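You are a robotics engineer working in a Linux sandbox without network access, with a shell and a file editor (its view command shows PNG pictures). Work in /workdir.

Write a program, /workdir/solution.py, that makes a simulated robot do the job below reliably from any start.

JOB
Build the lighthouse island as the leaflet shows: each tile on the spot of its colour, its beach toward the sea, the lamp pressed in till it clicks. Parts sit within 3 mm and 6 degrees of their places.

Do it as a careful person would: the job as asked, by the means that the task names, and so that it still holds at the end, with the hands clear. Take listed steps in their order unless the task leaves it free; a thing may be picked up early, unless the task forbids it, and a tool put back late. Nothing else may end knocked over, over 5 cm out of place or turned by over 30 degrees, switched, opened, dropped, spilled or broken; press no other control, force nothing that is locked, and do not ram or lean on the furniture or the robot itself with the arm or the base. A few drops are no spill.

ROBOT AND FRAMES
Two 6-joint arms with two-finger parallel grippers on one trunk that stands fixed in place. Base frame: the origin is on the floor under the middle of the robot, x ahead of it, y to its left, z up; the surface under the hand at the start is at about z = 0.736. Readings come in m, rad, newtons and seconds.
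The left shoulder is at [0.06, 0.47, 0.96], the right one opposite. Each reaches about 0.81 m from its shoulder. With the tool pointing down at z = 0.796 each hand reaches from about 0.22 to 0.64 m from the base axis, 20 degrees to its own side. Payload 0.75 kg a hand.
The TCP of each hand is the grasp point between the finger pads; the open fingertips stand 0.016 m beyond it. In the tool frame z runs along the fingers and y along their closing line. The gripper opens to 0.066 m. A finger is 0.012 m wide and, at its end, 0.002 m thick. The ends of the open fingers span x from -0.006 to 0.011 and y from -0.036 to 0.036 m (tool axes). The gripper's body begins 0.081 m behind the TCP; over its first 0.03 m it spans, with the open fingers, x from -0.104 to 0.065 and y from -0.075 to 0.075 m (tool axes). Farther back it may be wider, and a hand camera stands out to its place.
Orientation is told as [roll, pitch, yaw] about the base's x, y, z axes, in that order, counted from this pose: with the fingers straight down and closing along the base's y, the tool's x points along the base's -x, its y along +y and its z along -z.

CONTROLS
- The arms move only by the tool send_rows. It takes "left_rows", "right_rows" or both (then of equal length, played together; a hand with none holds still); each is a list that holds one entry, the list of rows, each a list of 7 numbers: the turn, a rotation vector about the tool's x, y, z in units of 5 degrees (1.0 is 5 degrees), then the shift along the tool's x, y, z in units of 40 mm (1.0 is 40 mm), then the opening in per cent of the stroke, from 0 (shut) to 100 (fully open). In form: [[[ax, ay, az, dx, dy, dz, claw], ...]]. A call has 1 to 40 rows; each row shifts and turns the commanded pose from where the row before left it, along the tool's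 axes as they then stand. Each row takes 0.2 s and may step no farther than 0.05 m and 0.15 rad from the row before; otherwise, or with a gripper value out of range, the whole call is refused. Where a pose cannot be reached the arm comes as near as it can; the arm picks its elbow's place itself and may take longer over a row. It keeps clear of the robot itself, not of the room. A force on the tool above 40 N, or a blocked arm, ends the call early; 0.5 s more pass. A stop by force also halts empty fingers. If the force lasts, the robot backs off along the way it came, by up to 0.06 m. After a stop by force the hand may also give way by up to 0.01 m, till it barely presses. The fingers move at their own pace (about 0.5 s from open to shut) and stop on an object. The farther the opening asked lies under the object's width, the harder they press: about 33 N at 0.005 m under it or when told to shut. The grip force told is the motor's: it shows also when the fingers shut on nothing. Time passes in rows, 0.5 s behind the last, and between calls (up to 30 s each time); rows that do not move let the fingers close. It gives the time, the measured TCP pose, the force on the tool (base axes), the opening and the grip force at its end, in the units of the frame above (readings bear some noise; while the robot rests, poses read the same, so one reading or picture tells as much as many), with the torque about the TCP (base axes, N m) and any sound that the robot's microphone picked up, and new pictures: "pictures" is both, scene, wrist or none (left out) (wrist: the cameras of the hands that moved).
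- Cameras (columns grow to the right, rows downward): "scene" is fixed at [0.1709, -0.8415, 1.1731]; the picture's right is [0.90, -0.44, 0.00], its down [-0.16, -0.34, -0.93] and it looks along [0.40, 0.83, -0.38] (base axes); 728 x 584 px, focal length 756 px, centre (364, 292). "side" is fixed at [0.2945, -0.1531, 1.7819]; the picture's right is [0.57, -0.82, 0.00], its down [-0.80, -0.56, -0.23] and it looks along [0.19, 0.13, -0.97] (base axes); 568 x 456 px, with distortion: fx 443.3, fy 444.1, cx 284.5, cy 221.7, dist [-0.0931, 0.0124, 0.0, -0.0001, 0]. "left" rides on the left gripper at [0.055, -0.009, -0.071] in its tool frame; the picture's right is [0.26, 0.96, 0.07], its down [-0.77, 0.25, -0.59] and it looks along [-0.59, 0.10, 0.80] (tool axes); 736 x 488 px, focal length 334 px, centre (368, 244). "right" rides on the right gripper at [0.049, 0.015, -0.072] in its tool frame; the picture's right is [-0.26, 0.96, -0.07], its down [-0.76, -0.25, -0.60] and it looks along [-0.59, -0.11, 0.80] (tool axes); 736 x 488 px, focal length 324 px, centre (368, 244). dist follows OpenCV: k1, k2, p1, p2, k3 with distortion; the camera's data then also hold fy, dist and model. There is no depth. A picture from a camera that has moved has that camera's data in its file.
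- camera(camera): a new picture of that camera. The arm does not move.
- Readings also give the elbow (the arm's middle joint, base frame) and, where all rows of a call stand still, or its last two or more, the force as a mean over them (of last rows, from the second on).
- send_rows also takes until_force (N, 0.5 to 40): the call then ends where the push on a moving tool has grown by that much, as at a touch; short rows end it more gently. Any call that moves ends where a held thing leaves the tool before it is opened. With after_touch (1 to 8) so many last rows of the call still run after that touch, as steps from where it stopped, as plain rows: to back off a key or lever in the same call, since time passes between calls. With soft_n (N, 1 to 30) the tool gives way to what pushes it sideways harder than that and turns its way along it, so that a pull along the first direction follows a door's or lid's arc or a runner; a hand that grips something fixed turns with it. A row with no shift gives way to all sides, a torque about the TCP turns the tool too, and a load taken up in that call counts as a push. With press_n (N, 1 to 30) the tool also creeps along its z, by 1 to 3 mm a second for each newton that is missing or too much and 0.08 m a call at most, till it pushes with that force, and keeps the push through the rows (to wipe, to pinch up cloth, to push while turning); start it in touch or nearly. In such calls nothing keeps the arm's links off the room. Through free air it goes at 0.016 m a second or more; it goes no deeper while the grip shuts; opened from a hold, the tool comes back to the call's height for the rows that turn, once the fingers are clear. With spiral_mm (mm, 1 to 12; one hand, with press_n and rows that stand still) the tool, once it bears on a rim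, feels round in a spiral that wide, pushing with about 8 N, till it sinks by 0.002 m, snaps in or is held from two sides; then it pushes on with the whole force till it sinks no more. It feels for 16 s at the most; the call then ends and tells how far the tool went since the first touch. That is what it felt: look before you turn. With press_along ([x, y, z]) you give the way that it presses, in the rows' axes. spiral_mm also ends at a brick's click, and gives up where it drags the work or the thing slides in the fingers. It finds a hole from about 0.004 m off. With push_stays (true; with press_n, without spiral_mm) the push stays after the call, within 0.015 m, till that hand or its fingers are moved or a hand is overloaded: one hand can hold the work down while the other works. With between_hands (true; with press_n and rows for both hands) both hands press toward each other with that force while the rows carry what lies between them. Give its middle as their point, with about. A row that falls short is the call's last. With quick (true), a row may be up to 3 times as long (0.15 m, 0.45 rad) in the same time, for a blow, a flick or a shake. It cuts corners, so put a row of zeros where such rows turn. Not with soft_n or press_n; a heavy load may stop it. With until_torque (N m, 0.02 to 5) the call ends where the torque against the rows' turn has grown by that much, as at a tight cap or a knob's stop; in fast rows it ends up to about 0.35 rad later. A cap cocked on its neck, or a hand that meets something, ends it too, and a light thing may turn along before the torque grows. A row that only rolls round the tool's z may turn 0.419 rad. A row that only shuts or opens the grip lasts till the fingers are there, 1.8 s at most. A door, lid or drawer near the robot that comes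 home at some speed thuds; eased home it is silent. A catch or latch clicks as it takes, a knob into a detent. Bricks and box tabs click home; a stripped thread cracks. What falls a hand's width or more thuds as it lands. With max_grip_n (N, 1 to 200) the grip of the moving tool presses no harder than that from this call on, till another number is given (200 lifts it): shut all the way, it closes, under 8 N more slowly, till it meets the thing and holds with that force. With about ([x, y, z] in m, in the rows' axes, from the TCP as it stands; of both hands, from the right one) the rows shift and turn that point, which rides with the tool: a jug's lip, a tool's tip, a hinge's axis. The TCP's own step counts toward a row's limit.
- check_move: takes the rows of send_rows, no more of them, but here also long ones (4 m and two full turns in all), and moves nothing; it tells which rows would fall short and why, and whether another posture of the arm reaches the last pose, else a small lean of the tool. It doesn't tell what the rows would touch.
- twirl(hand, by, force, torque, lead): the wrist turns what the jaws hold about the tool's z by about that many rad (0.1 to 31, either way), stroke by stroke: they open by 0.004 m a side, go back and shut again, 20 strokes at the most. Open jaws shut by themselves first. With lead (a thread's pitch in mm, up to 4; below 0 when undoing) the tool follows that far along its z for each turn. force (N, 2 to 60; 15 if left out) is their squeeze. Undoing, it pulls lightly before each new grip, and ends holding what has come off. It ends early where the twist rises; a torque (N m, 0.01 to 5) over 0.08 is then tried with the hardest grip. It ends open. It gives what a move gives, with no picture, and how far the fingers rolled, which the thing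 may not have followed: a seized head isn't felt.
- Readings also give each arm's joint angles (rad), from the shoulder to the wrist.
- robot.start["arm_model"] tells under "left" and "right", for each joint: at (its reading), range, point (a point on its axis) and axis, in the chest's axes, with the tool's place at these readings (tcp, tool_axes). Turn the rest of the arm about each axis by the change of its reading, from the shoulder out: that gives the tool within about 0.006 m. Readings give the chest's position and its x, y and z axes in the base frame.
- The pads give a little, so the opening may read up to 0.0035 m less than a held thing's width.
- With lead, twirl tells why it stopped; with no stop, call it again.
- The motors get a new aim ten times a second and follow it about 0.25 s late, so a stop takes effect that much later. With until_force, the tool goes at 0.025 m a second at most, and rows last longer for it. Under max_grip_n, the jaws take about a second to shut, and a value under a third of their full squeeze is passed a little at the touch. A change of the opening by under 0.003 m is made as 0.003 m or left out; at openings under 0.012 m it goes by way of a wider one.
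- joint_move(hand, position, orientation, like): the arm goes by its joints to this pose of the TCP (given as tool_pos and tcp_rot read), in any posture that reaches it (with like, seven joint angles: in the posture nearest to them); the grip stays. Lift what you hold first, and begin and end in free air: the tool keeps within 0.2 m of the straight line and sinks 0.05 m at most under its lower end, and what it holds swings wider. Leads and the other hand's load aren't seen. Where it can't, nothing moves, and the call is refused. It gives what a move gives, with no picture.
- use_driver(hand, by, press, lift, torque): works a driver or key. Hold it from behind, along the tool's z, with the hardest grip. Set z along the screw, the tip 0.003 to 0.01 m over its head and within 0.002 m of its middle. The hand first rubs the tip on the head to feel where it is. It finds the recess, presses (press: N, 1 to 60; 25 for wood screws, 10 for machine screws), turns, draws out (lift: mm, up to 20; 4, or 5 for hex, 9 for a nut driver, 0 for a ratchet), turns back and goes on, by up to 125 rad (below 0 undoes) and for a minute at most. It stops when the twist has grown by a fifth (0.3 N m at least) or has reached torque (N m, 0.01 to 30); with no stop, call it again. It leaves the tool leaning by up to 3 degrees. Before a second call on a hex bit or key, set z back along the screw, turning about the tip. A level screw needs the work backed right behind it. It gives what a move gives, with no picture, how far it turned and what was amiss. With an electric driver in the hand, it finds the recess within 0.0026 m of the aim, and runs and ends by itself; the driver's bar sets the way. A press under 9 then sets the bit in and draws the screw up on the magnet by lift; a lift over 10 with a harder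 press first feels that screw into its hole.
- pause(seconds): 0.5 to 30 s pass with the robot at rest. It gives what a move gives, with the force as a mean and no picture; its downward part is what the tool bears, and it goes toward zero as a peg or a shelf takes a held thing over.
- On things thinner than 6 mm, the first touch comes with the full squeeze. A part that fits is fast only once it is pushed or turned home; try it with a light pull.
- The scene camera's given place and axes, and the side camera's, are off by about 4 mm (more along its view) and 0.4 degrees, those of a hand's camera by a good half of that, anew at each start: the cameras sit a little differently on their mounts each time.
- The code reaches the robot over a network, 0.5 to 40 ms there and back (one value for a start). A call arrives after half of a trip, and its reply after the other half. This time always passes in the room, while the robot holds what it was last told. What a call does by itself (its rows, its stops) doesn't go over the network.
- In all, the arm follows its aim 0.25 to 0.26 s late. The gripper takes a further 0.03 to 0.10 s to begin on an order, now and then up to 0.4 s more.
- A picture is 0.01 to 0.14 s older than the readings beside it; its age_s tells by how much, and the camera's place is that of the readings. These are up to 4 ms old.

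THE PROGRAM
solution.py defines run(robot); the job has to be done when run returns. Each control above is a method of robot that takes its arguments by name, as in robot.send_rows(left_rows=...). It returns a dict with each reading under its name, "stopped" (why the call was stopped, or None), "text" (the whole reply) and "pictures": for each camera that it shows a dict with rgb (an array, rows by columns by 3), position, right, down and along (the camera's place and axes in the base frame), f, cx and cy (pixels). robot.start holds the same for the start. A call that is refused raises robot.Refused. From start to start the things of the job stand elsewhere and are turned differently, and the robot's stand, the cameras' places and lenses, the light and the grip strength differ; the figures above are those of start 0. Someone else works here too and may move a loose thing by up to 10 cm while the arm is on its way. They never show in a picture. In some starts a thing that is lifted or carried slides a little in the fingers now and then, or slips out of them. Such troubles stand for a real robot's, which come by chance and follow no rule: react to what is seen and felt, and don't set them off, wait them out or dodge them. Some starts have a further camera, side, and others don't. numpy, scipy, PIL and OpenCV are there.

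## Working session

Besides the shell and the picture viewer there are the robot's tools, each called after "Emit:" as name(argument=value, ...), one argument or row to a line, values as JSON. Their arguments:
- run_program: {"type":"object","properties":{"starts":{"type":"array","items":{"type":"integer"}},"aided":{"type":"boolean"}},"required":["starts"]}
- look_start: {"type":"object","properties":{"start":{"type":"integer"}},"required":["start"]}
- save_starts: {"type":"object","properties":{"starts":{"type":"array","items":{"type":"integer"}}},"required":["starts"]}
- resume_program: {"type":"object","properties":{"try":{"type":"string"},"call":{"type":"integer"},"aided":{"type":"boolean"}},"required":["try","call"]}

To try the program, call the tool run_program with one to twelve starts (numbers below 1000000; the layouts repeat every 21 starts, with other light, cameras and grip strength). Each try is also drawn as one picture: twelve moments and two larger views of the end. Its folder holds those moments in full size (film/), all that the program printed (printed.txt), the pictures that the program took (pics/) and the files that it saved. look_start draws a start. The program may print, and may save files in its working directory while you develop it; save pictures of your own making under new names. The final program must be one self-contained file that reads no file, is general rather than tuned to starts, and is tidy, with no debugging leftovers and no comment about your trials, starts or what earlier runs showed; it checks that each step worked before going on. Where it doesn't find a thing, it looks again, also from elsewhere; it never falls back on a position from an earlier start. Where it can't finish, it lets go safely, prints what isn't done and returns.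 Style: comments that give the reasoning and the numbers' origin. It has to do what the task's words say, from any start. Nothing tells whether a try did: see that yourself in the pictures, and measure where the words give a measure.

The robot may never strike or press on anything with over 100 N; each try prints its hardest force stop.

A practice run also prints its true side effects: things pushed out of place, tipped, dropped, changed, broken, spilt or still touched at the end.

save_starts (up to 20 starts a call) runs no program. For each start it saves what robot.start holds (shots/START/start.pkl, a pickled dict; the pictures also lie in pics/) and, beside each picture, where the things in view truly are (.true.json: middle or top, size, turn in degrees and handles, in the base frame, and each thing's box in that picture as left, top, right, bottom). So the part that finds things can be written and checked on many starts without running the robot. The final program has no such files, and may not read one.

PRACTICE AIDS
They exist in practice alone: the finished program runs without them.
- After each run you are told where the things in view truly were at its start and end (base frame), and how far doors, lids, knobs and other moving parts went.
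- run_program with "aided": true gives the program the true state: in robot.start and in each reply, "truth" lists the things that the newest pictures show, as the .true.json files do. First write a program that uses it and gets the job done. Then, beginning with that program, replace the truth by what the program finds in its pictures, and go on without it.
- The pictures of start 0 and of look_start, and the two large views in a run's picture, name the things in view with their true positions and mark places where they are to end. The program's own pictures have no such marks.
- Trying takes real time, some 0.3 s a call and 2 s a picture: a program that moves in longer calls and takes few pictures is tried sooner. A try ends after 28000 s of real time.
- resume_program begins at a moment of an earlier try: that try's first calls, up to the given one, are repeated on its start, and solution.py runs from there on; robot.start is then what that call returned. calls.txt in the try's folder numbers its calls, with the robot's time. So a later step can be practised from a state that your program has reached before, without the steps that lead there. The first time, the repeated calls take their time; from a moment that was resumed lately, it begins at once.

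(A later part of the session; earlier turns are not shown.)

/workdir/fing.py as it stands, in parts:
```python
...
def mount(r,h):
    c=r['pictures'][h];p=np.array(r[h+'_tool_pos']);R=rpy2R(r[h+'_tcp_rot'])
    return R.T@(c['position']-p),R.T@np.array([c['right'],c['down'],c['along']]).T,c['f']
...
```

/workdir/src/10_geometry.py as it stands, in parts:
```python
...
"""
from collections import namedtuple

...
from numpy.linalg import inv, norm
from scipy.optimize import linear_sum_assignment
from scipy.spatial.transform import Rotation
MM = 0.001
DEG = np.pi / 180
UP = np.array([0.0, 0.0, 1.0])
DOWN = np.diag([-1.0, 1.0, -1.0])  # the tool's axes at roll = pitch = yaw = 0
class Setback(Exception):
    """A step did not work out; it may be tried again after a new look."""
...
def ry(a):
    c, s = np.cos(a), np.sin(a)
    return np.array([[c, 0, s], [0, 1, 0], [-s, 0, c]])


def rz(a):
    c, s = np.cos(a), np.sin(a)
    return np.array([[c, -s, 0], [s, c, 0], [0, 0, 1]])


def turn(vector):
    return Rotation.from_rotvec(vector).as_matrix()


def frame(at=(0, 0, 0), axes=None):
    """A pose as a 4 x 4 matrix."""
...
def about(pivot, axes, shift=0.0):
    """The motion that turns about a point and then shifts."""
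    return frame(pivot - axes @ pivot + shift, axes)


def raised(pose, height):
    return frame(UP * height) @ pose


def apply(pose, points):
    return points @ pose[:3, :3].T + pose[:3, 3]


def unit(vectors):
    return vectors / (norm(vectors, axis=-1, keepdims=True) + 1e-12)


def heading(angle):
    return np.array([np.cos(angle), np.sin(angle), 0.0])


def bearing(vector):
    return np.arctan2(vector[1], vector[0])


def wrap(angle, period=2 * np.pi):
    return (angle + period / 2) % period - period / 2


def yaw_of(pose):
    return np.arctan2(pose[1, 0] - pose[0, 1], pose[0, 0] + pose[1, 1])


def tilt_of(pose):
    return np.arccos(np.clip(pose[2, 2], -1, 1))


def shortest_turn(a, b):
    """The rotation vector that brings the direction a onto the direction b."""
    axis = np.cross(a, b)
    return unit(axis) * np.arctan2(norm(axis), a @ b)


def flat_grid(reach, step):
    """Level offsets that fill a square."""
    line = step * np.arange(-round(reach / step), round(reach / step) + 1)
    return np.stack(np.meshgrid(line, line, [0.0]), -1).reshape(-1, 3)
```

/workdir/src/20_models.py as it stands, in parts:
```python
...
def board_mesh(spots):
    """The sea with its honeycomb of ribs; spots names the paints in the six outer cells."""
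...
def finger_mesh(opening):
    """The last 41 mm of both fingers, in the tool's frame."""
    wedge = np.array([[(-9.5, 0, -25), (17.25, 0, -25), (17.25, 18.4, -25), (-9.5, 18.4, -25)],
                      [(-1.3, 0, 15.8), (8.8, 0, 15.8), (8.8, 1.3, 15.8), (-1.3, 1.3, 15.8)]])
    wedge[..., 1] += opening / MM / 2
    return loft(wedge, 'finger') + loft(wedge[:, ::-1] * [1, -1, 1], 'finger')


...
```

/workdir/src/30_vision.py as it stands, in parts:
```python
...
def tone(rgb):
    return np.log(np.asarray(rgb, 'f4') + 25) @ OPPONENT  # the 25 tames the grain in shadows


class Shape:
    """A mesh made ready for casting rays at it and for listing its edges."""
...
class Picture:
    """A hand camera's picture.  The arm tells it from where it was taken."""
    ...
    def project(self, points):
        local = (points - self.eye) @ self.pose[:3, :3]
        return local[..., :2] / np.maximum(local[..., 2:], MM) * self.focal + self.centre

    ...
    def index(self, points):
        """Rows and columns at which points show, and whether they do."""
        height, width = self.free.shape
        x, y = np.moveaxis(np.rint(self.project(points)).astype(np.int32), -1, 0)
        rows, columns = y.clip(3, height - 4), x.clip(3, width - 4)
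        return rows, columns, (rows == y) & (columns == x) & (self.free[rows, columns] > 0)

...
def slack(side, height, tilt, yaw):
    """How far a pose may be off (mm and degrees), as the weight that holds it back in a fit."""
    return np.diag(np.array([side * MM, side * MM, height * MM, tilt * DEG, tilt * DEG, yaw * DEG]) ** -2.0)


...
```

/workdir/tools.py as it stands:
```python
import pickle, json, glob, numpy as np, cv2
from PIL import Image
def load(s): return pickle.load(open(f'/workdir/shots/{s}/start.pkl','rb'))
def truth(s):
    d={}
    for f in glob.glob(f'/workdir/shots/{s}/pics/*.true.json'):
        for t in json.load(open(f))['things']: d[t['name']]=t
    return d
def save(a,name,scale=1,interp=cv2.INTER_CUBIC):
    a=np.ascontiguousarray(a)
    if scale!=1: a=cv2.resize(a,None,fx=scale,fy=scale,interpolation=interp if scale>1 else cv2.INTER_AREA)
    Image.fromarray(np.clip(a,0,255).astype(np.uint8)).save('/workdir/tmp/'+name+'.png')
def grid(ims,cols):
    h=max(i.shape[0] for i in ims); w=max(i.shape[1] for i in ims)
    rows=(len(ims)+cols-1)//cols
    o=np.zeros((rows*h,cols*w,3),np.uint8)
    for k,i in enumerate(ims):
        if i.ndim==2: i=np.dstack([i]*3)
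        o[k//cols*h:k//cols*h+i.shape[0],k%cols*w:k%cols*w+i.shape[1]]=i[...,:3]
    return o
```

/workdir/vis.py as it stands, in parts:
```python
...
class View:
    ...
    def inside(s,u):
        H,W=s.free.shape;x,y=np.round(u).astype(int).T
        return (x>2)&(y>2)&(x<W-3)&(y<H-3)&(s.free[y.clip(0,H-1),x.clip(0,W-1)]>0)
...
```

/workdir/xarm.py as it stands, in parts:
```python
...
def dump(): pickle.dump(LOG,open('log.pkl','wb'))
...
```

```bash
cd /workdir/src && cat > 40_arm.py <<'E'
# -------------------------------------------------------------------------------- arms

# Link lengths as robot.start["arm_model"] gives them.
UPPER_ARM, FOREARM, HAND = np.array([0.05955, 0.0, 0.3]), 0.3, 0.1997
FLANGE = np.array([[0.0, 0, 1], [0, 1, 0], [-1, 0, 0]])
STROKE = 0.066
# Cross-sections of a finger in the tool's frame (mm): z, least x, greatest x, thickness.
FINGER = ((15.8, -1.3, 8.8, 1.3), (-22, -10, 21, 19), (-32, -12, 28, 25), (-55, -20, 32, 30))
# Friction and sag make each joint trail its aim.  These leads, for rising and for falling
# angles, are measured ones; each arm refines them as it goes.
LEADS = np.array([[2, -5, 1, 4, 0, 5], [-2, -38, -13, -4, -8, -5]]) * 0.001
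FAST, SLOW = 0.028, 0.004  # metres a row, on average


def forward(joints):
    """The tool's pose from the shoulder, and each joint's axis and a point on it."""
    axes, at, lines = np.eye(3), np.zeros(3), []
    links = ((2, 0), (1, UPPER_ARM), (1, FOREARM * heading(0)), (0, 0), (1, 0), (0, HAND * heading(0)))
    for angle, (axis, link) in zip(joints - np.array([0, 0, np.pi / 2, 0, 0, 0]), links):
        lines.append((axes[:, axis], at))
        axes = axes @ (rx, ry, rz)[axis](angle)
        at = at + axes @ (link * np.ones(3))
    return frame(at, axes @ FLANGE), np.array(lines)


def backward(tool):
    """The joint angles for a tool's pose from the shoulder, elbow up and wrist bent down."""
    wrist = tool[:3, 3] - HAND * tool[:3, 2]
    upper, crank = norm(UPPER_ARM), np.arctan2(UPPER_ARM[0], UPPER_ARM[2])
    bend = np.arccos(np.clip((wrist @ wrist - upper ** 2 - FOREARM ** 2) / (2 * upper * FOREARM), -1, 1))
    shoulder = (np.arctan2(norm(wrist[:2]), wrist[2]) - crank
                - np.arctan2(FOREARM * np.sin(bend), upper + FOREARM * np.cos(bend)))
    m = (rz(bearing(wrist)) @ ry(shoulder + bend + crank - np.pi / 2)).T @ tool[:3, :3] @ FLANGE.T
    return np.array([bearing(wrist), shoulder, bend + crank, np.arctan2(m[1, 0], -m[2, 0]),
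                     np.arccos(np.clip(m[0, 0], -1, 1)), np.arctan2(m[0, 1], m[0, 2])])


def hand_points(opening):
    """Points on the fingers, the camera and the front of the gripper's body (tool frame)."""
    sections = np.array(FINGER)[::-1]
    points = [(x, y, -81) for x in np.linspace(-104, 65, 11) for y in np.linspace(-75, 75, 9)]
    points += [(x, y, -62) for x in (45, 65) for y in (-25, 0, 25)]
    for z in (15.8, 10, 3, -5, -15, -25, -40, -55):
        least, most, thick = (np.interp(z, sections[:, 0], column) for column in sections.T[1:])
        points += [(x, side * (opening / MM / 2 + y), z) for side in (1, -1)
                   for x in (least, (least + most) / 2, most) for y in (0, thick)]
    return np.array(points) * MM


class Arm:
    """One arm with its camera.  Poses going in and out are true ones, as far as is known."""

    def __init__(self, robot, side):
        self.robot, self.side = robot, side
        self.sign = 1 if side == 'left' else -1
        self.mirror = np.array([-self.sign, 1, 1, -self.sign, 1, -self.sign])
        self.leads = LEADS.copy()
        self.claw, self.clicked = 100.0, False
        self.read(robot.start)
        self.command = self.aim = None  # the pose and joint angles last ordered; set by jump
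        camera = robot.start['pictures'][side]
        axes = Rotation.from_matrix(np.array([camera[k] for k in ('right', 'down', 'along')]).T)
        self.bracket = inv(self.as_read(self.joints)) @ frame(camera['position'], axes.as_matrix())
        self.correct(np.zeros(15))

    # -- what is where

    def correct(self, errors):
        """Takes on errors of the joints' zeros (6), the camera's mount (6) and the shoulder (3)."""
        self.errors, self.offsets = errors, errors[:6]
        self.mount = about(self.bracket[:3, 3], turn(errors[9:12]), errors[6:9]) @ self.bracket
        self.shoulder = np.array([0.06, 0.47 * self.sign, 0.96]) + errors[12:15]

    def as_read(self, joints):
        return frame((0.06, 0.47 * self.sign, 0.96)) @ forward(joints)[0]

    def tool_at(self, joints):
        return frame(self.shoulder) @ forward(joints + self.offsets)[0]

    def joints_for(self, tool):
        return backward(frame(-self.shoulder) @ tool) - self.offsets

    @property
    def tool(self):
        return self.tool_at(self.joints)

    def levers(self, point):
        """How a point that rides with the tool moves with each joint (3 x 6)."""
        axes, centres = forward(self.joints + self.offsets)[1].transpose(1, 0, 2)
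        return np.cross(axes, point - self.shoulder - centres).T

    def strain(self, tool):
        """0 for an easy pose, growing toward the joints' limits, and infinite beyond."""
        q = self.joints_for(tool)
        spin = self.course(tool)[5] - q[0]
        # A straight wrist is a singular one, so its bend counts as a limit too.
        room = np.array([(1.16 - q[1]) * 2, q[2] - 0.5, q[4] - 0.25, 2.05 - q[4],
                         1.3 - abs(q[3]), 2.85 - abs(q[5]), 2.85 - abs(spin)])
        return np.exp(-room / 0.12).sum() if room.min() > 0 else np.inf

    def read(self, reply):
        self.joints = np.delete(reply[self.side + '_joint angles'], 2) * self.mirror
        self.opening = reply[self.side + '_grip_width']
        self.force = np.array(reply.get(self.side + '_mean force', reply[self.side + '_wrist_force']))
        self.clicked |= 'click' in reply['text']

    def look(self):
        reply = self.robot.camera(camera=self.side)
        self.read(reply)
        picture = Picture(reply['pictures'][self.side], self.joints, self.opening)
        picture.pose = self.mount
        for side in (1, -1):  # the fingers are masked, with 2 to 3 mm to spare
            rings = [[(x, side * (self.opening / MM / 2 + y), z + 1.5)
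                      for x in (least - 2.5, most + 2.5) for y in (-1.5, thick + 2.5)]
                     for z, least, most, thick in FINGER]
            for a, b in zip(rings, rings[1:]):
                hull = cv2.convexHull(picture.project(np.array(a + b) * MM).astype(np.int32))
                cv2.fillConvexPoly(picture.free, hull, 0)
        return self.situate(picture)

    def situate(self, picture):
        picture.pose = self.tool_at(picture.joints) @ self.mount
        return picture

    # -- motion

    def jump(self, tool):
        """Moves by the joints, through free air.  This also makes the ordered pose known."""
        aim = self.joints_for(tool)
        command = self.as_read(aim)
        angles = Rotation.from_matrix(command[:3, :3] @ DOWN).as_euler('xyz')
        reply = self.robot.joint_move(hand=self.side, position=command[:3, 3].tolist(),
                                      orientation=angles.tolist(),
                                      like=np.insert(aim * self.mirror, 2, 0).tolist())
        self.aim, self.command = aim, command
        self.take(reply)

    def take(self, reply):
        self.read(reply)
        trouble = reply['stopped'] or next((key for key in reply if 'out of reach' in key), None)
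        if trouble:  # the robot then goes on from where it stands
            self.aim, self.command = self.joints, self.as_read(self.joints)
            raise Setback('the %s arm stopped: %s' % (self.side, trouble))

    def send(self, aims, rest=1, **options):
        """Runs through joint aims as rows, and rests so that the arm has caught up."""
        rows = []
        for aim in aims:
            goal = self.as_read(aim)
            step = inv(self.command) @ goal
            swing = Rotation.from_matrix(step[:3, :3]).as_rotvec()
            pieces = int(max(norm(step[:3, 3]) / 0.049, norm(swing) / 0.148)) + 1
            for i in range(pieces):
                shift = turn(-swing * i / pieces) @ step[:3, 3] / pieces
                rows.append([*(swing / pieces / (5 * DEG)).tolist(), *(shift / 0.04).tolist(), self.claw])
            self.aim, self.command = aim, goal
        rows += [[0.0] * 6 + [self.claw]] * rest
        for i in range(0, len(rows), 40):
            self.take(self.robot.send_rows(**{self.side + '_rows': [rows[i:i + 40]]}, **options))

    def grip(self, opening, **options):
        self.claw = float(min(100 * opening / STROKE, 100))
        self.send([], rest=4, **options)  # the fingers may begin 0.5 s late

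    def course(self, tool):
        """A pose as wrist x and y, height, lean (2) and yaw.  Ways that are straight in these
        stay within reach, and turn the hand the way round that its last joint allows."""
        wrist, lean = tool[:3, 3] - HAND * tool[:3, 2], shortest_turn(-UP, tool[:3, 2])
        outward = bearing(wrist - self.shoulder)
        yaw = outward + wrap(yaw_of(turn(-lean) @ tool[:3, :3] @ DOWN) - outward)
        return np.array([wrist[0], wrist[1], tool[2, 3], lean[0], lean[1], yaw])

    def between(self, start, goal, shares):
        a, b = self.course(start), self.course(goal)
        for share in shares:
            x, y, z, lean_x, lean_y, yaw = a + (b - a) * share
            axes = turn([lean_x, lean_y, 0]) @ rz(yaw) @ DOWN
            yield frame((x + HAND * axes[0, 2], y + HAND * axes[1, 2], z), axes)

    def glide(self, *goals, pace=FAST):
        """Moves through poses, each joint's aim leading by as much as that joint trails."""
        start, expected, aims, run = self.tool, self.joints, [self.aim], np.zeros(6)
        for goal in goals:
            swing = norm((self.course(goal) - self.course(start))[3:])
            rows = int(max(norm(goal[:3, 3] - start[:3, 3]) / pace, swing / 0.1)) + 3
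            for tool in self.between(start, goal, np.sin(np.linspace(0, np.pi / 2, rows + 1)[1:]) ** 2):
                joints = self.joints_for(tool)
                change = np.where(abs(joints - expected) > 0.001, joints - expected, 0)
                run = np.where(change * run < 0, 0, run) + change
                expected = expected + change
                aims.append(np.where(run == 0, aims[-1], joints + np.where(run > 0, *self.leads)))
            start = goal
        self.send(aims[1:], rest=2)
        surprise = (self.aim - self.joints - self.leads).clip(-0.01, 0.01)
        self.leads += 0.3 * surprise * np.array([run > 0.015, run < -0.015])

    def nudge(self, change):
        """Turns single joints a little; one that sticks is urged on further each time."""
        fresh, urged = self.joints + change + np.where(change > 0, *self.leads), self.aim + 0.6 * change
        self.send([np.where((fresh - urged) * change > 0, fresh, urged)], rest=2)

    def miss(self, goal, point):
        """How far a point of the tool is beside the shoulder's arc through its goal, how high
        over the goal, and by how much the tool has still to yaw."""
        tool = self.tool
        gap, arc = apply(goal, point) - apply(tool, point), self.levers(apply(tool, point))[:, 1]
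        return gap - arc * gap[2] / arc[2], -gap[2], yaw_of(goal @ inv(tool))

    def over(self, goal, point, height):
        """The pose from which the shoulder alone lowers a point of the tool onto its goal."""
        arc = self.levers(apply(goal, point))[:, 1]
        return frame(arc * height / arc[2]) @ goal

    def poise(self, goal, point, heights, tolerance):
        """Brings a point of the tool onto that arc, between two heights over its goal.

        Elbow and wrist stick and then slip by a millimetre or two, so this may take some
        tries.  The shoulder is left alone if it can be: it trails far and unevenly.
        """
        for attempt in range(14):
            side, height, yaw = self.miss(goal, point)
            level = heights[0] <= height <= heights[1]
            if norm(side) < tolerance and level and abs(yaw) < 0.8 * DEG:
                return
            tool = self.tool
            levers, change = self.levers(apply(tool, point)), np.zeros(6)
            change[5] = yaw / tool[2, 2] * (abs(yaw) > 0.6 * DEG)
            wanted = apply(self.over(goal, point, np.mean(heights)), point) - apply(tool, point) - levers @ change
            by_wrist = np.linalg.solve(levers[:, [0, 1, 4]], wanted)
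            pitch = (self.joints - self.joints_for(goal))[[1, 2, 4]].sum() + by_wrist[1:].sum()
            helper = 4 if abs(pitch) < 1.3 * DEG else 2
            change[[0, 1, helper]] = np.linalg.solve(levers[:, [0, 1, helper]], wanted)
            outward, across = (side @ rz(self.joints[0]))[:2]
            change[0] *= abs(across) > 0.6 * tolerance
            change[helper] *= abs(outward) > 0.7 * tolerance
            height += levers[2, helper] * change[helper]
            change[1] = (np.mean(heights) - height) / levers[2, 1] * (not heights[0] <= height <= heights[1])
            self.nudge(change)

    def sink(self, point, depth):
        """Lowers a point of the tool by the shoulder alone; the other joints stay stuck."""
        self.nudge(np.eye(6)[1] * depth / -self.levers(apply(self.tool, point))[2, 1])


E
cat > 50_survey.py <<'E'
# ------------------------------------------------------- finding the board and the trays

TABLE = 0.736  # as told, to a centimetre: good enough to aim the first looks
TRAY_FLOOR, TRAY_RIM = 5 * MM, 20 * MM
GOOD_BOARD = 0.42  # a true fit finds 0.5 to 0.8 of the board's edges, a false one under 0.3


def leaning(azimuth, tilt):
    """The axes of a tool that faces an azimuth and whose fingers are tilted up that way."""
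    return rz(azimuth) @ ry(-tilt) @ DOWN


def viewpoint(arm, point, distance, azimuth, tilt):
    """A tool pose that shows a point 17 degrees off the fingers' way, where they hide nothing."""
    axes = leaning(azimuth, tilt)
    sight = ry(-17 * DEG) @ UP
    return frame(point - axes @ (distance * sight + arm.mount[:3, 3]), axes)


def find_board(picture, table=TABLE):
    """The board's pose in one picture, at nominal scale and up to a half turn; or None."""
    step, half = 2.5 * MM, 56
    plane = flat_grid(0.45, step) + (0.45, 0, table + SEA_TOP * MM)
    rows, columns, shown = picture.index(plane)
    tones = picture.tones[rows, columns]
    blue = (tones[:, 1] < -0.25) & (tones[:, 2] < -0.1)  # the sea has about -0.8 and -0.5
    side = int(np.sqrt(len(plane)))
    top_view = (np.where(blue, 1, -1) * shown).reshape(side, side).astype('f4')
    centres = np.array([np.zeros(3)] + [PITCH * heading(a) for a in CELL_ANGLES])
    guesses = []
    for yaw in np.arange(0, 180, 4) * DEG:
        for zoom in (0.88, 0.96, 1.04, 1.12):
            local = flat_grid(half * step, step) @ rz(yaw) / zoom / MM
            pattern = np.where((abs(local[:, :2]) < SEA_HALF).all(1), 1.0, -1.0)
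            pattern[norm(local[:, None] - centres, axis=2).min(1) < 15] = -3  # the spots
            scores = cv2.matchTemplate(top_view, (pattern + 1).reshape(2 * half + 1, -1).astype('f4'),
                                       cv2.TM_CCORR)
            _, score, _, (column, row) = cv2.minMaxLoc(scores)
            at = plane[(row + half) * side + column + half]
            guesses.append((score, picture.eye + (at - picture.eye) / zoom - SEA_TOP * MM * UP, yaw))
    shape = Shape(board_mesh(['white'] * 6))
    best, best_quality = None, GOOD_BOARD
    for _, at, yaw in sorted(guesses, key=lambda guess: -guess[0])[:4]:
        pose = frame(at, rz(yaw))
        motion, quality = fit([picture], [(shape, pose)], [], slack(20, 20, 5, 5), (12, 9, 7, 5, 3, 2))
        if quality > best_quality:
            best, best_quality = motion @ pose, quality
        if quality > 1.25 * GOOD_BOARD:
            break
    return best


def read_spots(pictures, board, scale):
    """Names the colours of the six outer spots."""
    places = apply(board, np.array([PITCH * heading(a) + SEA_TOP * UP for a in CELL_ANGLES]) * MM * scale)
    total, count = np.zeros((6, 3)), np.zeros((6, 1))
    for picture in pictures:
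        rows, columns, shown = picture.index(places[:, None] + flat_grid(6 * MM, 3 * MM))
        total += (picture.tones[rows, columns] * shown[..., None]).sum(1)
        count += shown.sum(1, keepdims=True)
    seen, known = total / np.maximum(count, 1), tone([PAINT[name] for name in SHORE])
    gaps = (seen - seen.mean(0))[:, None] - (known - known.mean(0))  # without the colour cast
    return [SHORE[i] for i in linear_sum_assignment((gaps ** 2).sum(2))[1]]


def camera_shift(arm, pictures):
    """How far the camera sits from its stated place, judged by the open fingertips."""
    views = []
    for picture in pictures:
        view = copy(picture)
        view.pose, view.free = arm.bracket, np.zeros_like(picture.free)
        for side in (1, -1):  # 70 pixels round a tip take in just its plain, wedge-shaped end
            x, y = view.project(np.array([4 * MM, side * picture.opening / 2, 15 * MM]))
            cv2.circle(view.free, (int(x), int(y)), 70, 1, -1)
        views.append(view)
    fingers = Shape(finger_mesh(pictures[0].opening))
    fingers.creases[:] = False  # black on black: only the silhouette shows
    return -fit(views, [(fingers, np.eye(4))], [], slack(3, 3, 1e-3, 1e-3), (22, 15, 10, 6, 3, 2))[0][:3, 3]


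def calibrate(arm, sightings, board, scale, first):
    """Finds the arm's errors that make all (picture, board's pose from the camera) agree.

    The first arm also settles where the board lies; the second arm's shoulder is placed to
    suit, so that both work in one frame.  Returns the board's pose and the kit's scale.
    """
    pictures = [picture for picture, _ in sightings]
    marks = flat_grid(0.06, 0.06)
    # Unknowns: the arm's 15 errors, the board's shift and yaw, the scale.  Their spreads follow
    # the task's figures: joints some degrees, camera some mm, sizes some percent.
    shoulder, place = (1e-5, 0.1) if first else (0.02, 1e-5)
    spread = np.array([0.02] * 3 + [0.06] * 3 + [0.4 * MM] * 3 + [0.2 * DEG] * 3 + [shoulder] * 3
                      + [place] * 4 + [0.1 if first else 0.002])
    usual = np.r_[np.zeros(6), camera_shift(arm, pictures), np.zeros(10), scale]

    def unpack(x):
        values = usual + spread * x
        arm.correct(values[:15])
        return frame(values[15:18]) @ board @ frame(axes=rz(values[18])), values[19]

    def misfits(x):
        pose, size = unpack(x)
        gaps = [apply(arm.situate(picture).pose, apply(seen, marks) * size) - apply(pose, marks * size)
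                for picture, seen in sightings]
        return np.r_[np.ravel(gaps) / MM, x]

    solution = least_squares(misfits, np.zeros(20), loss='soft_l1', f_scale=1.5)
    if np.median(abs(misfits(solution.x)[:-20])) > 1:  # they agree to some tenths of a mm
        raise Setback('the %s hand\'s views of the board disagree' % arm.side)
    return unpack(solution.x)


def find_tray(pictures, inside, table):
    """The pose and half sizes of the rectangle of straight edges round the given points."""
    middle = np.r_[(inside.min(0) + inside.max(0))[:2] / 2, table + TRAY_RIM - 3 * MM]
    across, along = np.arange(-0.24, 0.24, 2 * MM), np.linspace(-0.11, 0.11, 45)
    best = (-1, None, None)
    for yaw in np.arange(-45, 45, 1.0) * DEG:
        total, walls = 0, []
        for out, way in ((heading(yaw), heading(yaw + np.pi / 2)), (heading(yaw + np.pi / 2), heading(yaw))):
            points = middle + across[:, None, None] * out + along[:, None] * way
            strength, seen = 0, 8
            for picture in pictures:
                x, y = np.moveaxis(unit(picture.project(points + MM * way) - picture.project(points)), -1, 0)
                rows, columns, shown = picture.index(points)
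                field = picture.field(1.5)[rows, columns]
                strength = strength + (shown * (field[..., 0] * (y * y - x * x) - field[..., 1] * 2 * x * y)).sum(1)
                seen = seen + shown.sum(1)
            profile = np.convolve(strength / seen, np.ones(5) / 5, 'same')  # a rim is 10 mm wide
            profile = np.sqrt(profile.clip(0))  # four fair rims beat one strong edge
            spots, low, high = (inside - middle) @ out, across[:, None], across
            allowed = (low < spots.min()) & (high > spots.max()) & (abs(high - low - 0.28) < 0.035)
            pairs = (profile[:, None] + profile) * allowed
            total += pairs.max()
            walls.append(across[list(np.unravel_index(pairs.argmax(), pairs.shape))])
        if total > best[0]:
            centre = middle * (1, 1, 0) + rz(yaw)[:, :2] @ np.mean(walls, 1) + table * UP
            best = (total, frame(centre, rz(yaw)), np.diff(walls)[:, 0] / 2)
    return best[1:]


E
sed -i 's/^from collections import namedtuple/from collections import namedtuple\nfrom copy import copy/; s/import linear_sum_assignment/import least_squares, linear_sum_assignment/' 10_geometry.py
cat > x1.py <<'E'
import pickle,time
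np.set_printoptions(precision=2,suppress=True,linewidth=200)
class Tap:
    def __init__(s,r): s.r=r;s.start=r.start;s.Refused=r.Refused;s.log=[('start',{},r.start)]
    def __getattr__(s,n):
        def f(**k):
            o=getattr(s.r,n)(**k);s.log.append((n,k,o));return o
        return f
def calib_views(arm,board):
    point=board[:3,3];out=bearing(point-arm.shoulder);c=[]
    for az in np.arange(-150,151,30)*DEG:
        for t in np.arange(-10,41,10)*DEG:
            for d in (0.21,0.3):
                T=viewpoint(arm,point,d,out+az,t)
                P=apply(T,hand_points(STROKE))
                if arm.strain(T)<0.7 and P[:,2].min()>point[2]+0.10 and P[:,0].max()<point[0]+.12 and P[:,0].min()>0.2: c.append(T)
    Q=np.array([arm.joints_for(T) for T in c])*[2,2,2,1,1,.7];ch=[arm.joints*[2,2,2,1,1,.7]];o=[]
    for _ in range(6):
        i=norm(Q[:,None]-np.array(ch),axis=2).min(1).argmax();ch.append(Q[i]);o.append(c[i])
    return sorted(o,key=lambda T:arm.joints_for(T)[5])
def run(robot):
  robot=Tap(robot)
  try:
    A={h:Arm(robot,h) for h in ('right','left')}
    park=lambda a:frame((0.36,0.40*a.sign,1.02),leaning(0,0))
    for a in A.values(): a.jump(park(a))
    board=None;scale=1
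    for a in A.values():
        a.glide(frame((0.40,0.12*a.sign,1.0),leaning(0,8*DEG)))
        p=a.look();T=find_board(p);first=board is None
        if first: board=frame(T[:3,3],rz(yaw_of(T)))
        S=[]
        for V in [None]+calib_views(a,board):
            if V is not None: a.glide(V);p=a.look();T=find_board(p)
            if T is None: print('no board');continue
            if abs(wrap(yaw_of(T)-yaw_of(board)))>np.pi/2: T=T@frame(axes=rz(np.pi))
            S.append((p,inv(p.pose)@T))
        board,scale=calibrate(a,S,board,scale,first)
        print(a.side,len(S),a.errors*1e3,board[:3,3]*1e3,yaw_of(board)/DEG,scale,read_spots([s[0] for s in S],board,scale),a.leads*1e3)
        for x,y,az,t in ((0.43,0.27,0,0),(0.58,0.20,-20,15),(0.58,0.36,15,15)):
            a.glide(viewpoint(a,np.array([x,y*a.sign-0.03,board[2,3]]),0.28,az*DEG*a.sign,t*DEG));a.look()
        if not first and POISE:
            rng=np.random.default_rng(0);pt=np.array([0.004,0,0.03])
            for k in range(24):
                G=frame((0.36+.03*rng.normal(),0.04+.02*rng.normal(),0.83),leaning(-1+rng.normal()*.8,10*DEG))
                a.glide(raised(G,0.06),raised(G,0.02));a.glide(a.over(G,pt,0.0035),pace=SLOW);m=a.miss(G,pt);n=len(robot.log)
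                nd=a.nudge
                def nudge(c):
                    q=a.joints;nd(c);print('    ',(c*1e3).round(0),(a.joints-q)*1e3)
                a.nudge=nudge
                a.poise(G,pt,(0.0015,0.006),0.0005);m2=a.miss(G,pt);n=len(robot.log)-n;a.sink(pt,m2[1]+0.002);m3=a.miss(G,pt);del a.nudge
                print(n,*[np.r_[(x[0]@rz(a.joints[0]))[:2]*1e3,x[1]*1e3,x[2]/DEG] for x in (m,m2,m3)],tilt_of(G@inv(a.tool))/DEG)
            print(a.leads*1e3)
            for az in range(-180,180,45):
              for t in (0,25):
                o=''
                for x in (0.31,0.29,0.27,0.25,0.23):
                    G=frame((x,0.0,0.785),leaning(az*DEG,t*DEG))
                    if a.strain(G)==np.inf: o+=' - ';continue
                    rows=[];c=a.command
                    for T in a.between(a.tool,G,np.linspace(.1,1,10)):
                        g=a.as_read(a.joints_for(T));s=inv(c)@g;c=g;rows.append([*(Rotation.from_matrix(s[:3,:3]).as_rotvec()/5/DEG).tolist(),*(s[:3,3]/.04).tolist(),100.])
                    r=robot.check_move(left_rows=[rows]);o+=' %s(%.0f)'%('B' if 'body' in r['text'] else 'ok',apply(g,hand_points(.03))[:,0].min()*1e3)
                print(az,t,o)
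            print(r['text'])
        a.glide(park(a))
  finally:
    pickle.dump(robot.log,open('log.pkl','wb'));print('\n'*3000)
POISE=True
E
cd /workdir; cat src/[1-5]*.py > lib.py; export OMP_NUM_THREADS=1; cat > t1.py <<'E'
from lib import *
from tools import *
import time
np.set_printoptions(precision=2,suppress=True,linewidth=200)
class R:
    def __init__(s,d): s.start=d
    def camera(s,camera): return s.start
for s in range(20):
    d=load(s);o=[]
    for h in ('left','right'):
        a=Arm(R(d),h);p=a.look();t=time.time();T=find_board(p);t=time.time()-t;tr=truth(s)['sea board']
        assert abs(a.joints_for(a.tool)-a.joints).max()<1e-6
        o+=[None if T is None else np.r_[(T[:3,3]-tr['centre'])*1e3,wrap(yaw_of(T)/DEG-tr['yaw'],180),tilt_of(T)/DEG].round(0),'%.1fs'%t,camera_shift(a,[p])*1e3]
    print(s,*o)
E
python t1.py
```

```text
0 [  6. -18. -39.   4.   5.] 0.7s [-1.64  0.89 -1.64] [ 23.  -9. -31.  -1.   2.] 0.8s [ 0.17 -2.87  2.44]
1 [-16. -15. -17.   0.   3.] 0.8s [ 2.32 -0.99 -6.82] [ -6.   1. -10.   1.   1.] 0.8s [-1.45 -1.43  0.21]
2 None 0.7s [-2.14  2.62  4.38] [-22. -14.  16.  -3.   1.] 0.8s [ 1.   -0.07 -0.45]
3 [  0. -17. -21.  -2.   1.] 0.8s [ 0.76 -0.26 -1.94] [18.  2. -9.  2.  3.] 0.8s [-0.82 -1.78  0.73]
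4 [-11. -21.  10.  -2.   3.] 0.8s [ 2.92 -1.01 -1.72] [-13.   0.  -7.   3.   1.] 0.8s [ 0.86 -1.52 -3.79]
5 [-13. -29.   4.  -2.   3.] 0.8s [-0.45  1.17  0.61] [  8. -42. -28.  -3.   5.] 0.8s [ 2.73 -1.6  -2.55]
6 [ 13.  -4. -12.  -1.   1.] 0.7s [-0.33 -0.33 -3.08] [ -7.   1. -27.   0.   2.] 0.8s [1.87 1.76 1.18]
7 [-23.  -6.   5.   1.   3.] 0.8s [-0.52 -0.   -0.12] [  2. -17.   4.  -0.   4.] 0.8s [-0.8  -0.43  1.71]
8 [ -5.  -5. -20.   0.   2.] 0.8s [-2.21 -0.67  2.74] [32. 15. -6.  1.  5.] 0.8s [ 1.03 -1.35  2.81]
9 [ 10. -26. -32.   0.   5.] 0.7s [-1.4  -1.3   2.42] [ 32.  18. -35.  -2.   2.] 0.8s [ 3.81 -0.12 -2.11]
10 [ -1. -29.   5.  -1.   4.] 0.8s [-2.24  4.54  0.4 ] [  8. -19. -18.   1.   3.] 0.8s [-1.04 -2.07  0.97]
11 [ 46.  20. -20.   5.   3.] 0.8s [ 4.34  0.37 -3.15] [ 17.   8. -15.  -1.   2.] 0.8s [-1.46  0.94 -0.29]
12 [ 1. 23.  8.  2.  2.] 0.8s [-2.08 -0.99  1.28] [ 0.  6. 14. -1.  3.] 0.8s [-1.61 -1.16  1.33]
13 [-10.  14.   1.   3.   2.] 0.8s [ 2.39  0.88 -2.36] [-29.  10.   7.  -1.   4.] 0.8s [ 1.73 -1.45 -0.38]
14 [-24.  -5.  -8.  -2.   2.] 0.8s [-0.55  2.57  0.9 ] [-1. -0. -6. -0.  1.] 0.8s [ 2.02 -1.71  0.7 ]
15 [ 35.  -8. -44.  -1.   5.] 0.8s [ 1.92 -1.13 -3.37] [-10.  -3.  -1.  -0.   1.] 0.8s [-0.77 -1.04 -1.71]
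16 [ 17.  -1. -15.  -1.   2.] 0.8s [ 1.84  1.27 -1.42] [ 15.   1. -32.  -2.   2.] 0.8s [ 2.05 -2.28  2.47]
17 [17. -6. -9. -2.  4.] 0.8s [0.17 1.06 3.55] [ -1.   8. -18.  -2.   2.] 0.7s [ 0.1  -2.07  0.04]
18 [-29.  -8.  -1.  -2.   3.] 0.7s [-4.12 -2.02  1.77] [-13.   9.  -1.  -2.   3.] 0.7s [ 1.27 -1.09  0.9 ]
19 [ 2.  5. 14.  2.  2.] 0.7s [-2.58  1.42 -0.66] [-13.  -3.   2.   2.   1.] 0.8s [ 0.14 -0.78 -1.85]
```

```bash
cd /workdir; cat src/[1-5]*.py src/x1.py > solution.py
```

```text
(no output)
```

Emit:
run_program(
  starts=[0],
  aided=true,
)

```text
start 0: the program crashed; ended at 7 s after 4 calls; force stops 0; side effects: none; picture: runs/007_start0/film.png
truly, at the start (base frame, m): sea board middle [0.535, -0.037, 0.745], turned -4.0 degrees; rock tile middle [0.485, 0.155, 0.752], turned 120.0 degrees; harbour tile middle [0.596, 0.237, 0.753], turned 148.0 degrees; field tile middle [0.598, 0.128, 0.759], turned -92.0 degrees; forest tile middle [0.413, 0.317, 0.765], turned -103.0 degrees; crag tile middle [0.401, 0.247, 0.76], turned 112.0 degrees; heath tile middle [0.527, 0.31, 0.759], turned 37.0 degrees; garden tile middle [0.396, 0.159, 0.753], turned -153.0 degrees; model cottage middle [0.509, 0.245, 0.756], turned -59.0 degrees; harbour beacon middle [0.582, 0.327, 0.76], turned 15.0 degrees; wide tower storey middle [0.602, -0.423, 0.767], turned -14.0 degrees; red tower storey middle [0.573, -0.266, 0.766], turned -87.0 degrees; slim tower storey middle [0.55, -0.361, 0.764], turned 68.0 degrees; tower gallery middle [0.506, -0.418, 0.752], turned -99.0 degrees; lantern glass middle [0.491, -0.342, 0.756], turned 32.0 degrees; tower roof middle [0.476, -0.298, 0.758], turned -43.0 degrees
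truly, at the end (base frame, m): sea board middle [0.535, -0.037, 0.745], turned -4.0 degrees; rock tile middle [0.485, 0.155, 0.752], turned 120.0 degrees; harbour tile middle [0.596, 0.237, 0.753], turned 148.0 degrees; field tile middle [0.598, 0.128, 0.759], turned -92.0 degrees; forest tile middle [0.413, 0.317, 0.765], turned -103.0 degrees; crag tile middle [0.401, 0.247, 0.76], turned 112.0 degrees; heath tile middle [0.527, 0.31, 0.759], turned 37.0 degrees; garden tile middle [0.396, 0.159, 0.753], turned -153.0 degrees; model cottage middle [0.509, 0.245, 0.756], turned -59.0 degrees; harbour beacon middle [0.582, 0.327, 0.76], turned 15.0 degrees; wide tower storey middle [0.602, -0.423, 0.767], turned -14.0 degrees; red tower storey middle [0.573, -0.266, 0.766], turned -87.0 degrees; slim tower storey middle [0.55, -0.361, 0.764], turned 68.0 degrees; tower gallery middle [0.506, -0.418, 0.752], turned -99.0 degrees; lantern glass middle [0.491, -0.342, 0.756], turned 32.0 degrees; tower roof middle [0.476, -0.298, 0.758], turned -43.0 degrees












































































































































































































































































































































































































































































































































































































































































































































































































































































































































































































































































































































































































































































































































































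
























































































































































































































































































































































































































































































































































Traceback (most recent call last):
  File "solution.py", line 946, in run
    p=a.look();T=find_board(p);first=board is None
  File "solution.py", line 640, in look
    self.read(reply)
    ~~~~~~~~~^^^^^^^
  File "solution.py", line 633, in read
    self.joints = np.delete(reply[self.side + '_joint angles'], 2) * self.mirror
                            ~~~~~^^^^^^^^^^^^^^^^^^^^^^^^^^^^^
KeyError: 'right_joint angles'
```

```bash
cd /workdir; grep -v '^$' $(ls -d runs/* | tail -1)/printed.txt | cut -c1-220
```

```text
Traceback (most recent call last):
  File "solution.py", line 946, in run
    p=a.look();T=find_board(p);first=board is None
  File "solution.py", line 640, in look
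    self.read(reply)
    ~~~~~~~~~^^^^^^^
  File "solution.py", line 633, in read
    self.joints = np.delete(reply[self.side + '_joint angles'], 2) * self.mirror
                            ~~~~~^^^^^^^^^^^^^^^^^^^^^^^^^^^^^
KeyError: 'right_joint angles'
```

```bash
cd /workdir; python - <<'E'
s=open('src/40_arm.py').read()
s=s.replace("""        reply = self.robot.camera(camera=self.side)
        self.read(reply)
""","""        reply = self.send([], pictures='wrist')
""")
s=s.replace("""            self.take(self.robot.send_rows(**{self.side + '_rows': [rows[i:i + 40]]}, **options))
""","""            reply = self.robot.send_rows(**{self.side + '_rows': [rows[i:i + 40]]}, **options)
            self.take(reply)
        return reply
""")
open('src/40_arm.py','w').write(s)
E
cat src/[1-5]*.py src/x1.py > solution.py
```

```text
(no output)
```

Emit:
run_program(
  starts=[0],
  aided=true,
)

```text
start 0: the program ran to its end; ended at 388 s after 300 calls; force stops 0; side effects: none; picture: runs/008_start0/film.png
truly, at the start (base frame, m): sea board middle [0.535, -0.037, 0.745], turned -4.0 degrees; rock tile middle [0.485, 0.155, 0.752], turned 120.0 degrees; harbour tile middle [0.596, 0.237, 0.753], turned 148.0 degrees; field tile middle [0.598, 0.128, 0.759], turned -92.0 degrees; forest tile middle [0.413, 0.317, 0.765], turned -103.0 degrees; crag tile middle [0.401, 0.247, 0.76], turned 112.0 degrees; heath tile middle [0.527, 0.31, 0.759], turned 37.0 degrees; garden tile middle [0.396, 0.159, 0.753], turned -153.0 degrees; model cottage middle [0.509, 0.245, 0.756], turned -59.0 degrees; harbour beacon middle [0.582, 0.327, 0.76], turned 15.0 degrees; wide tower storey middle [0.602, -0.423, 0.767], turned -14.0 degrees; red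 tower storey middle [0.573, -0.266, 0.766], turned -87.0 degrees; slim tower storey middle [0.55, -0.361, 0.764], turned 68.0 degrees; tower gallery middle [0.506, -0.418, 0.752], turned -99.0 degrees; lantern glass middle [0.491, -0.342, 0.756], turned 32.0 degrees; tower roof middle [0.476, -0.298, 0.758], turned -43.0 degrees
truly, at the end (base frame, m): sea board middle [0.535, -0.037, 0.745], turned -4.0 degrees; rock tile middle [0.485, 0.155, 0.752], turned 120.0 degrees; harbour tile middle [0.596, 0.237, 0.753], turned 148.0 degrees; field tile middle [0.598, 0.128, 0.759], turned -92.0 degrees; forest tile middle [0.413, 0.317, 0.765], turned -103.0 degrees; crag tile middle [0.401, 0.247, 0.76], turned 112.0 degrees; heath tile middle [0.527, 0.31, 0.759], turned 37.0 degrees; garden tile middle [0.396, 0.159, 0.753], turned -153.0 degrees; model cottage middle [0.509, 0.245, 0.756], turned -59.0 degrees; harbour beacon middle [0.582, 0.327, 0.76], turned 15.0 degrees; wide tower storey middle [0.602, -0.423, 0.767], turned -14.0 degrees; red tower storey middle [0.573, -0.266, 0.766], turned -87.0 degrees; slim tower storey middle [0.55, -0.361, 0.764], turned 68.0 degrees; tower gallery middle [0.506, -0.418, 0.752], turned -99.0 degrees; lantern glass middle [0.491, -0.342, 0.756], turned 32.0 degrees; tower roof middle [0.476, -0.298, 0.758], turned -43.0 degrees
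```

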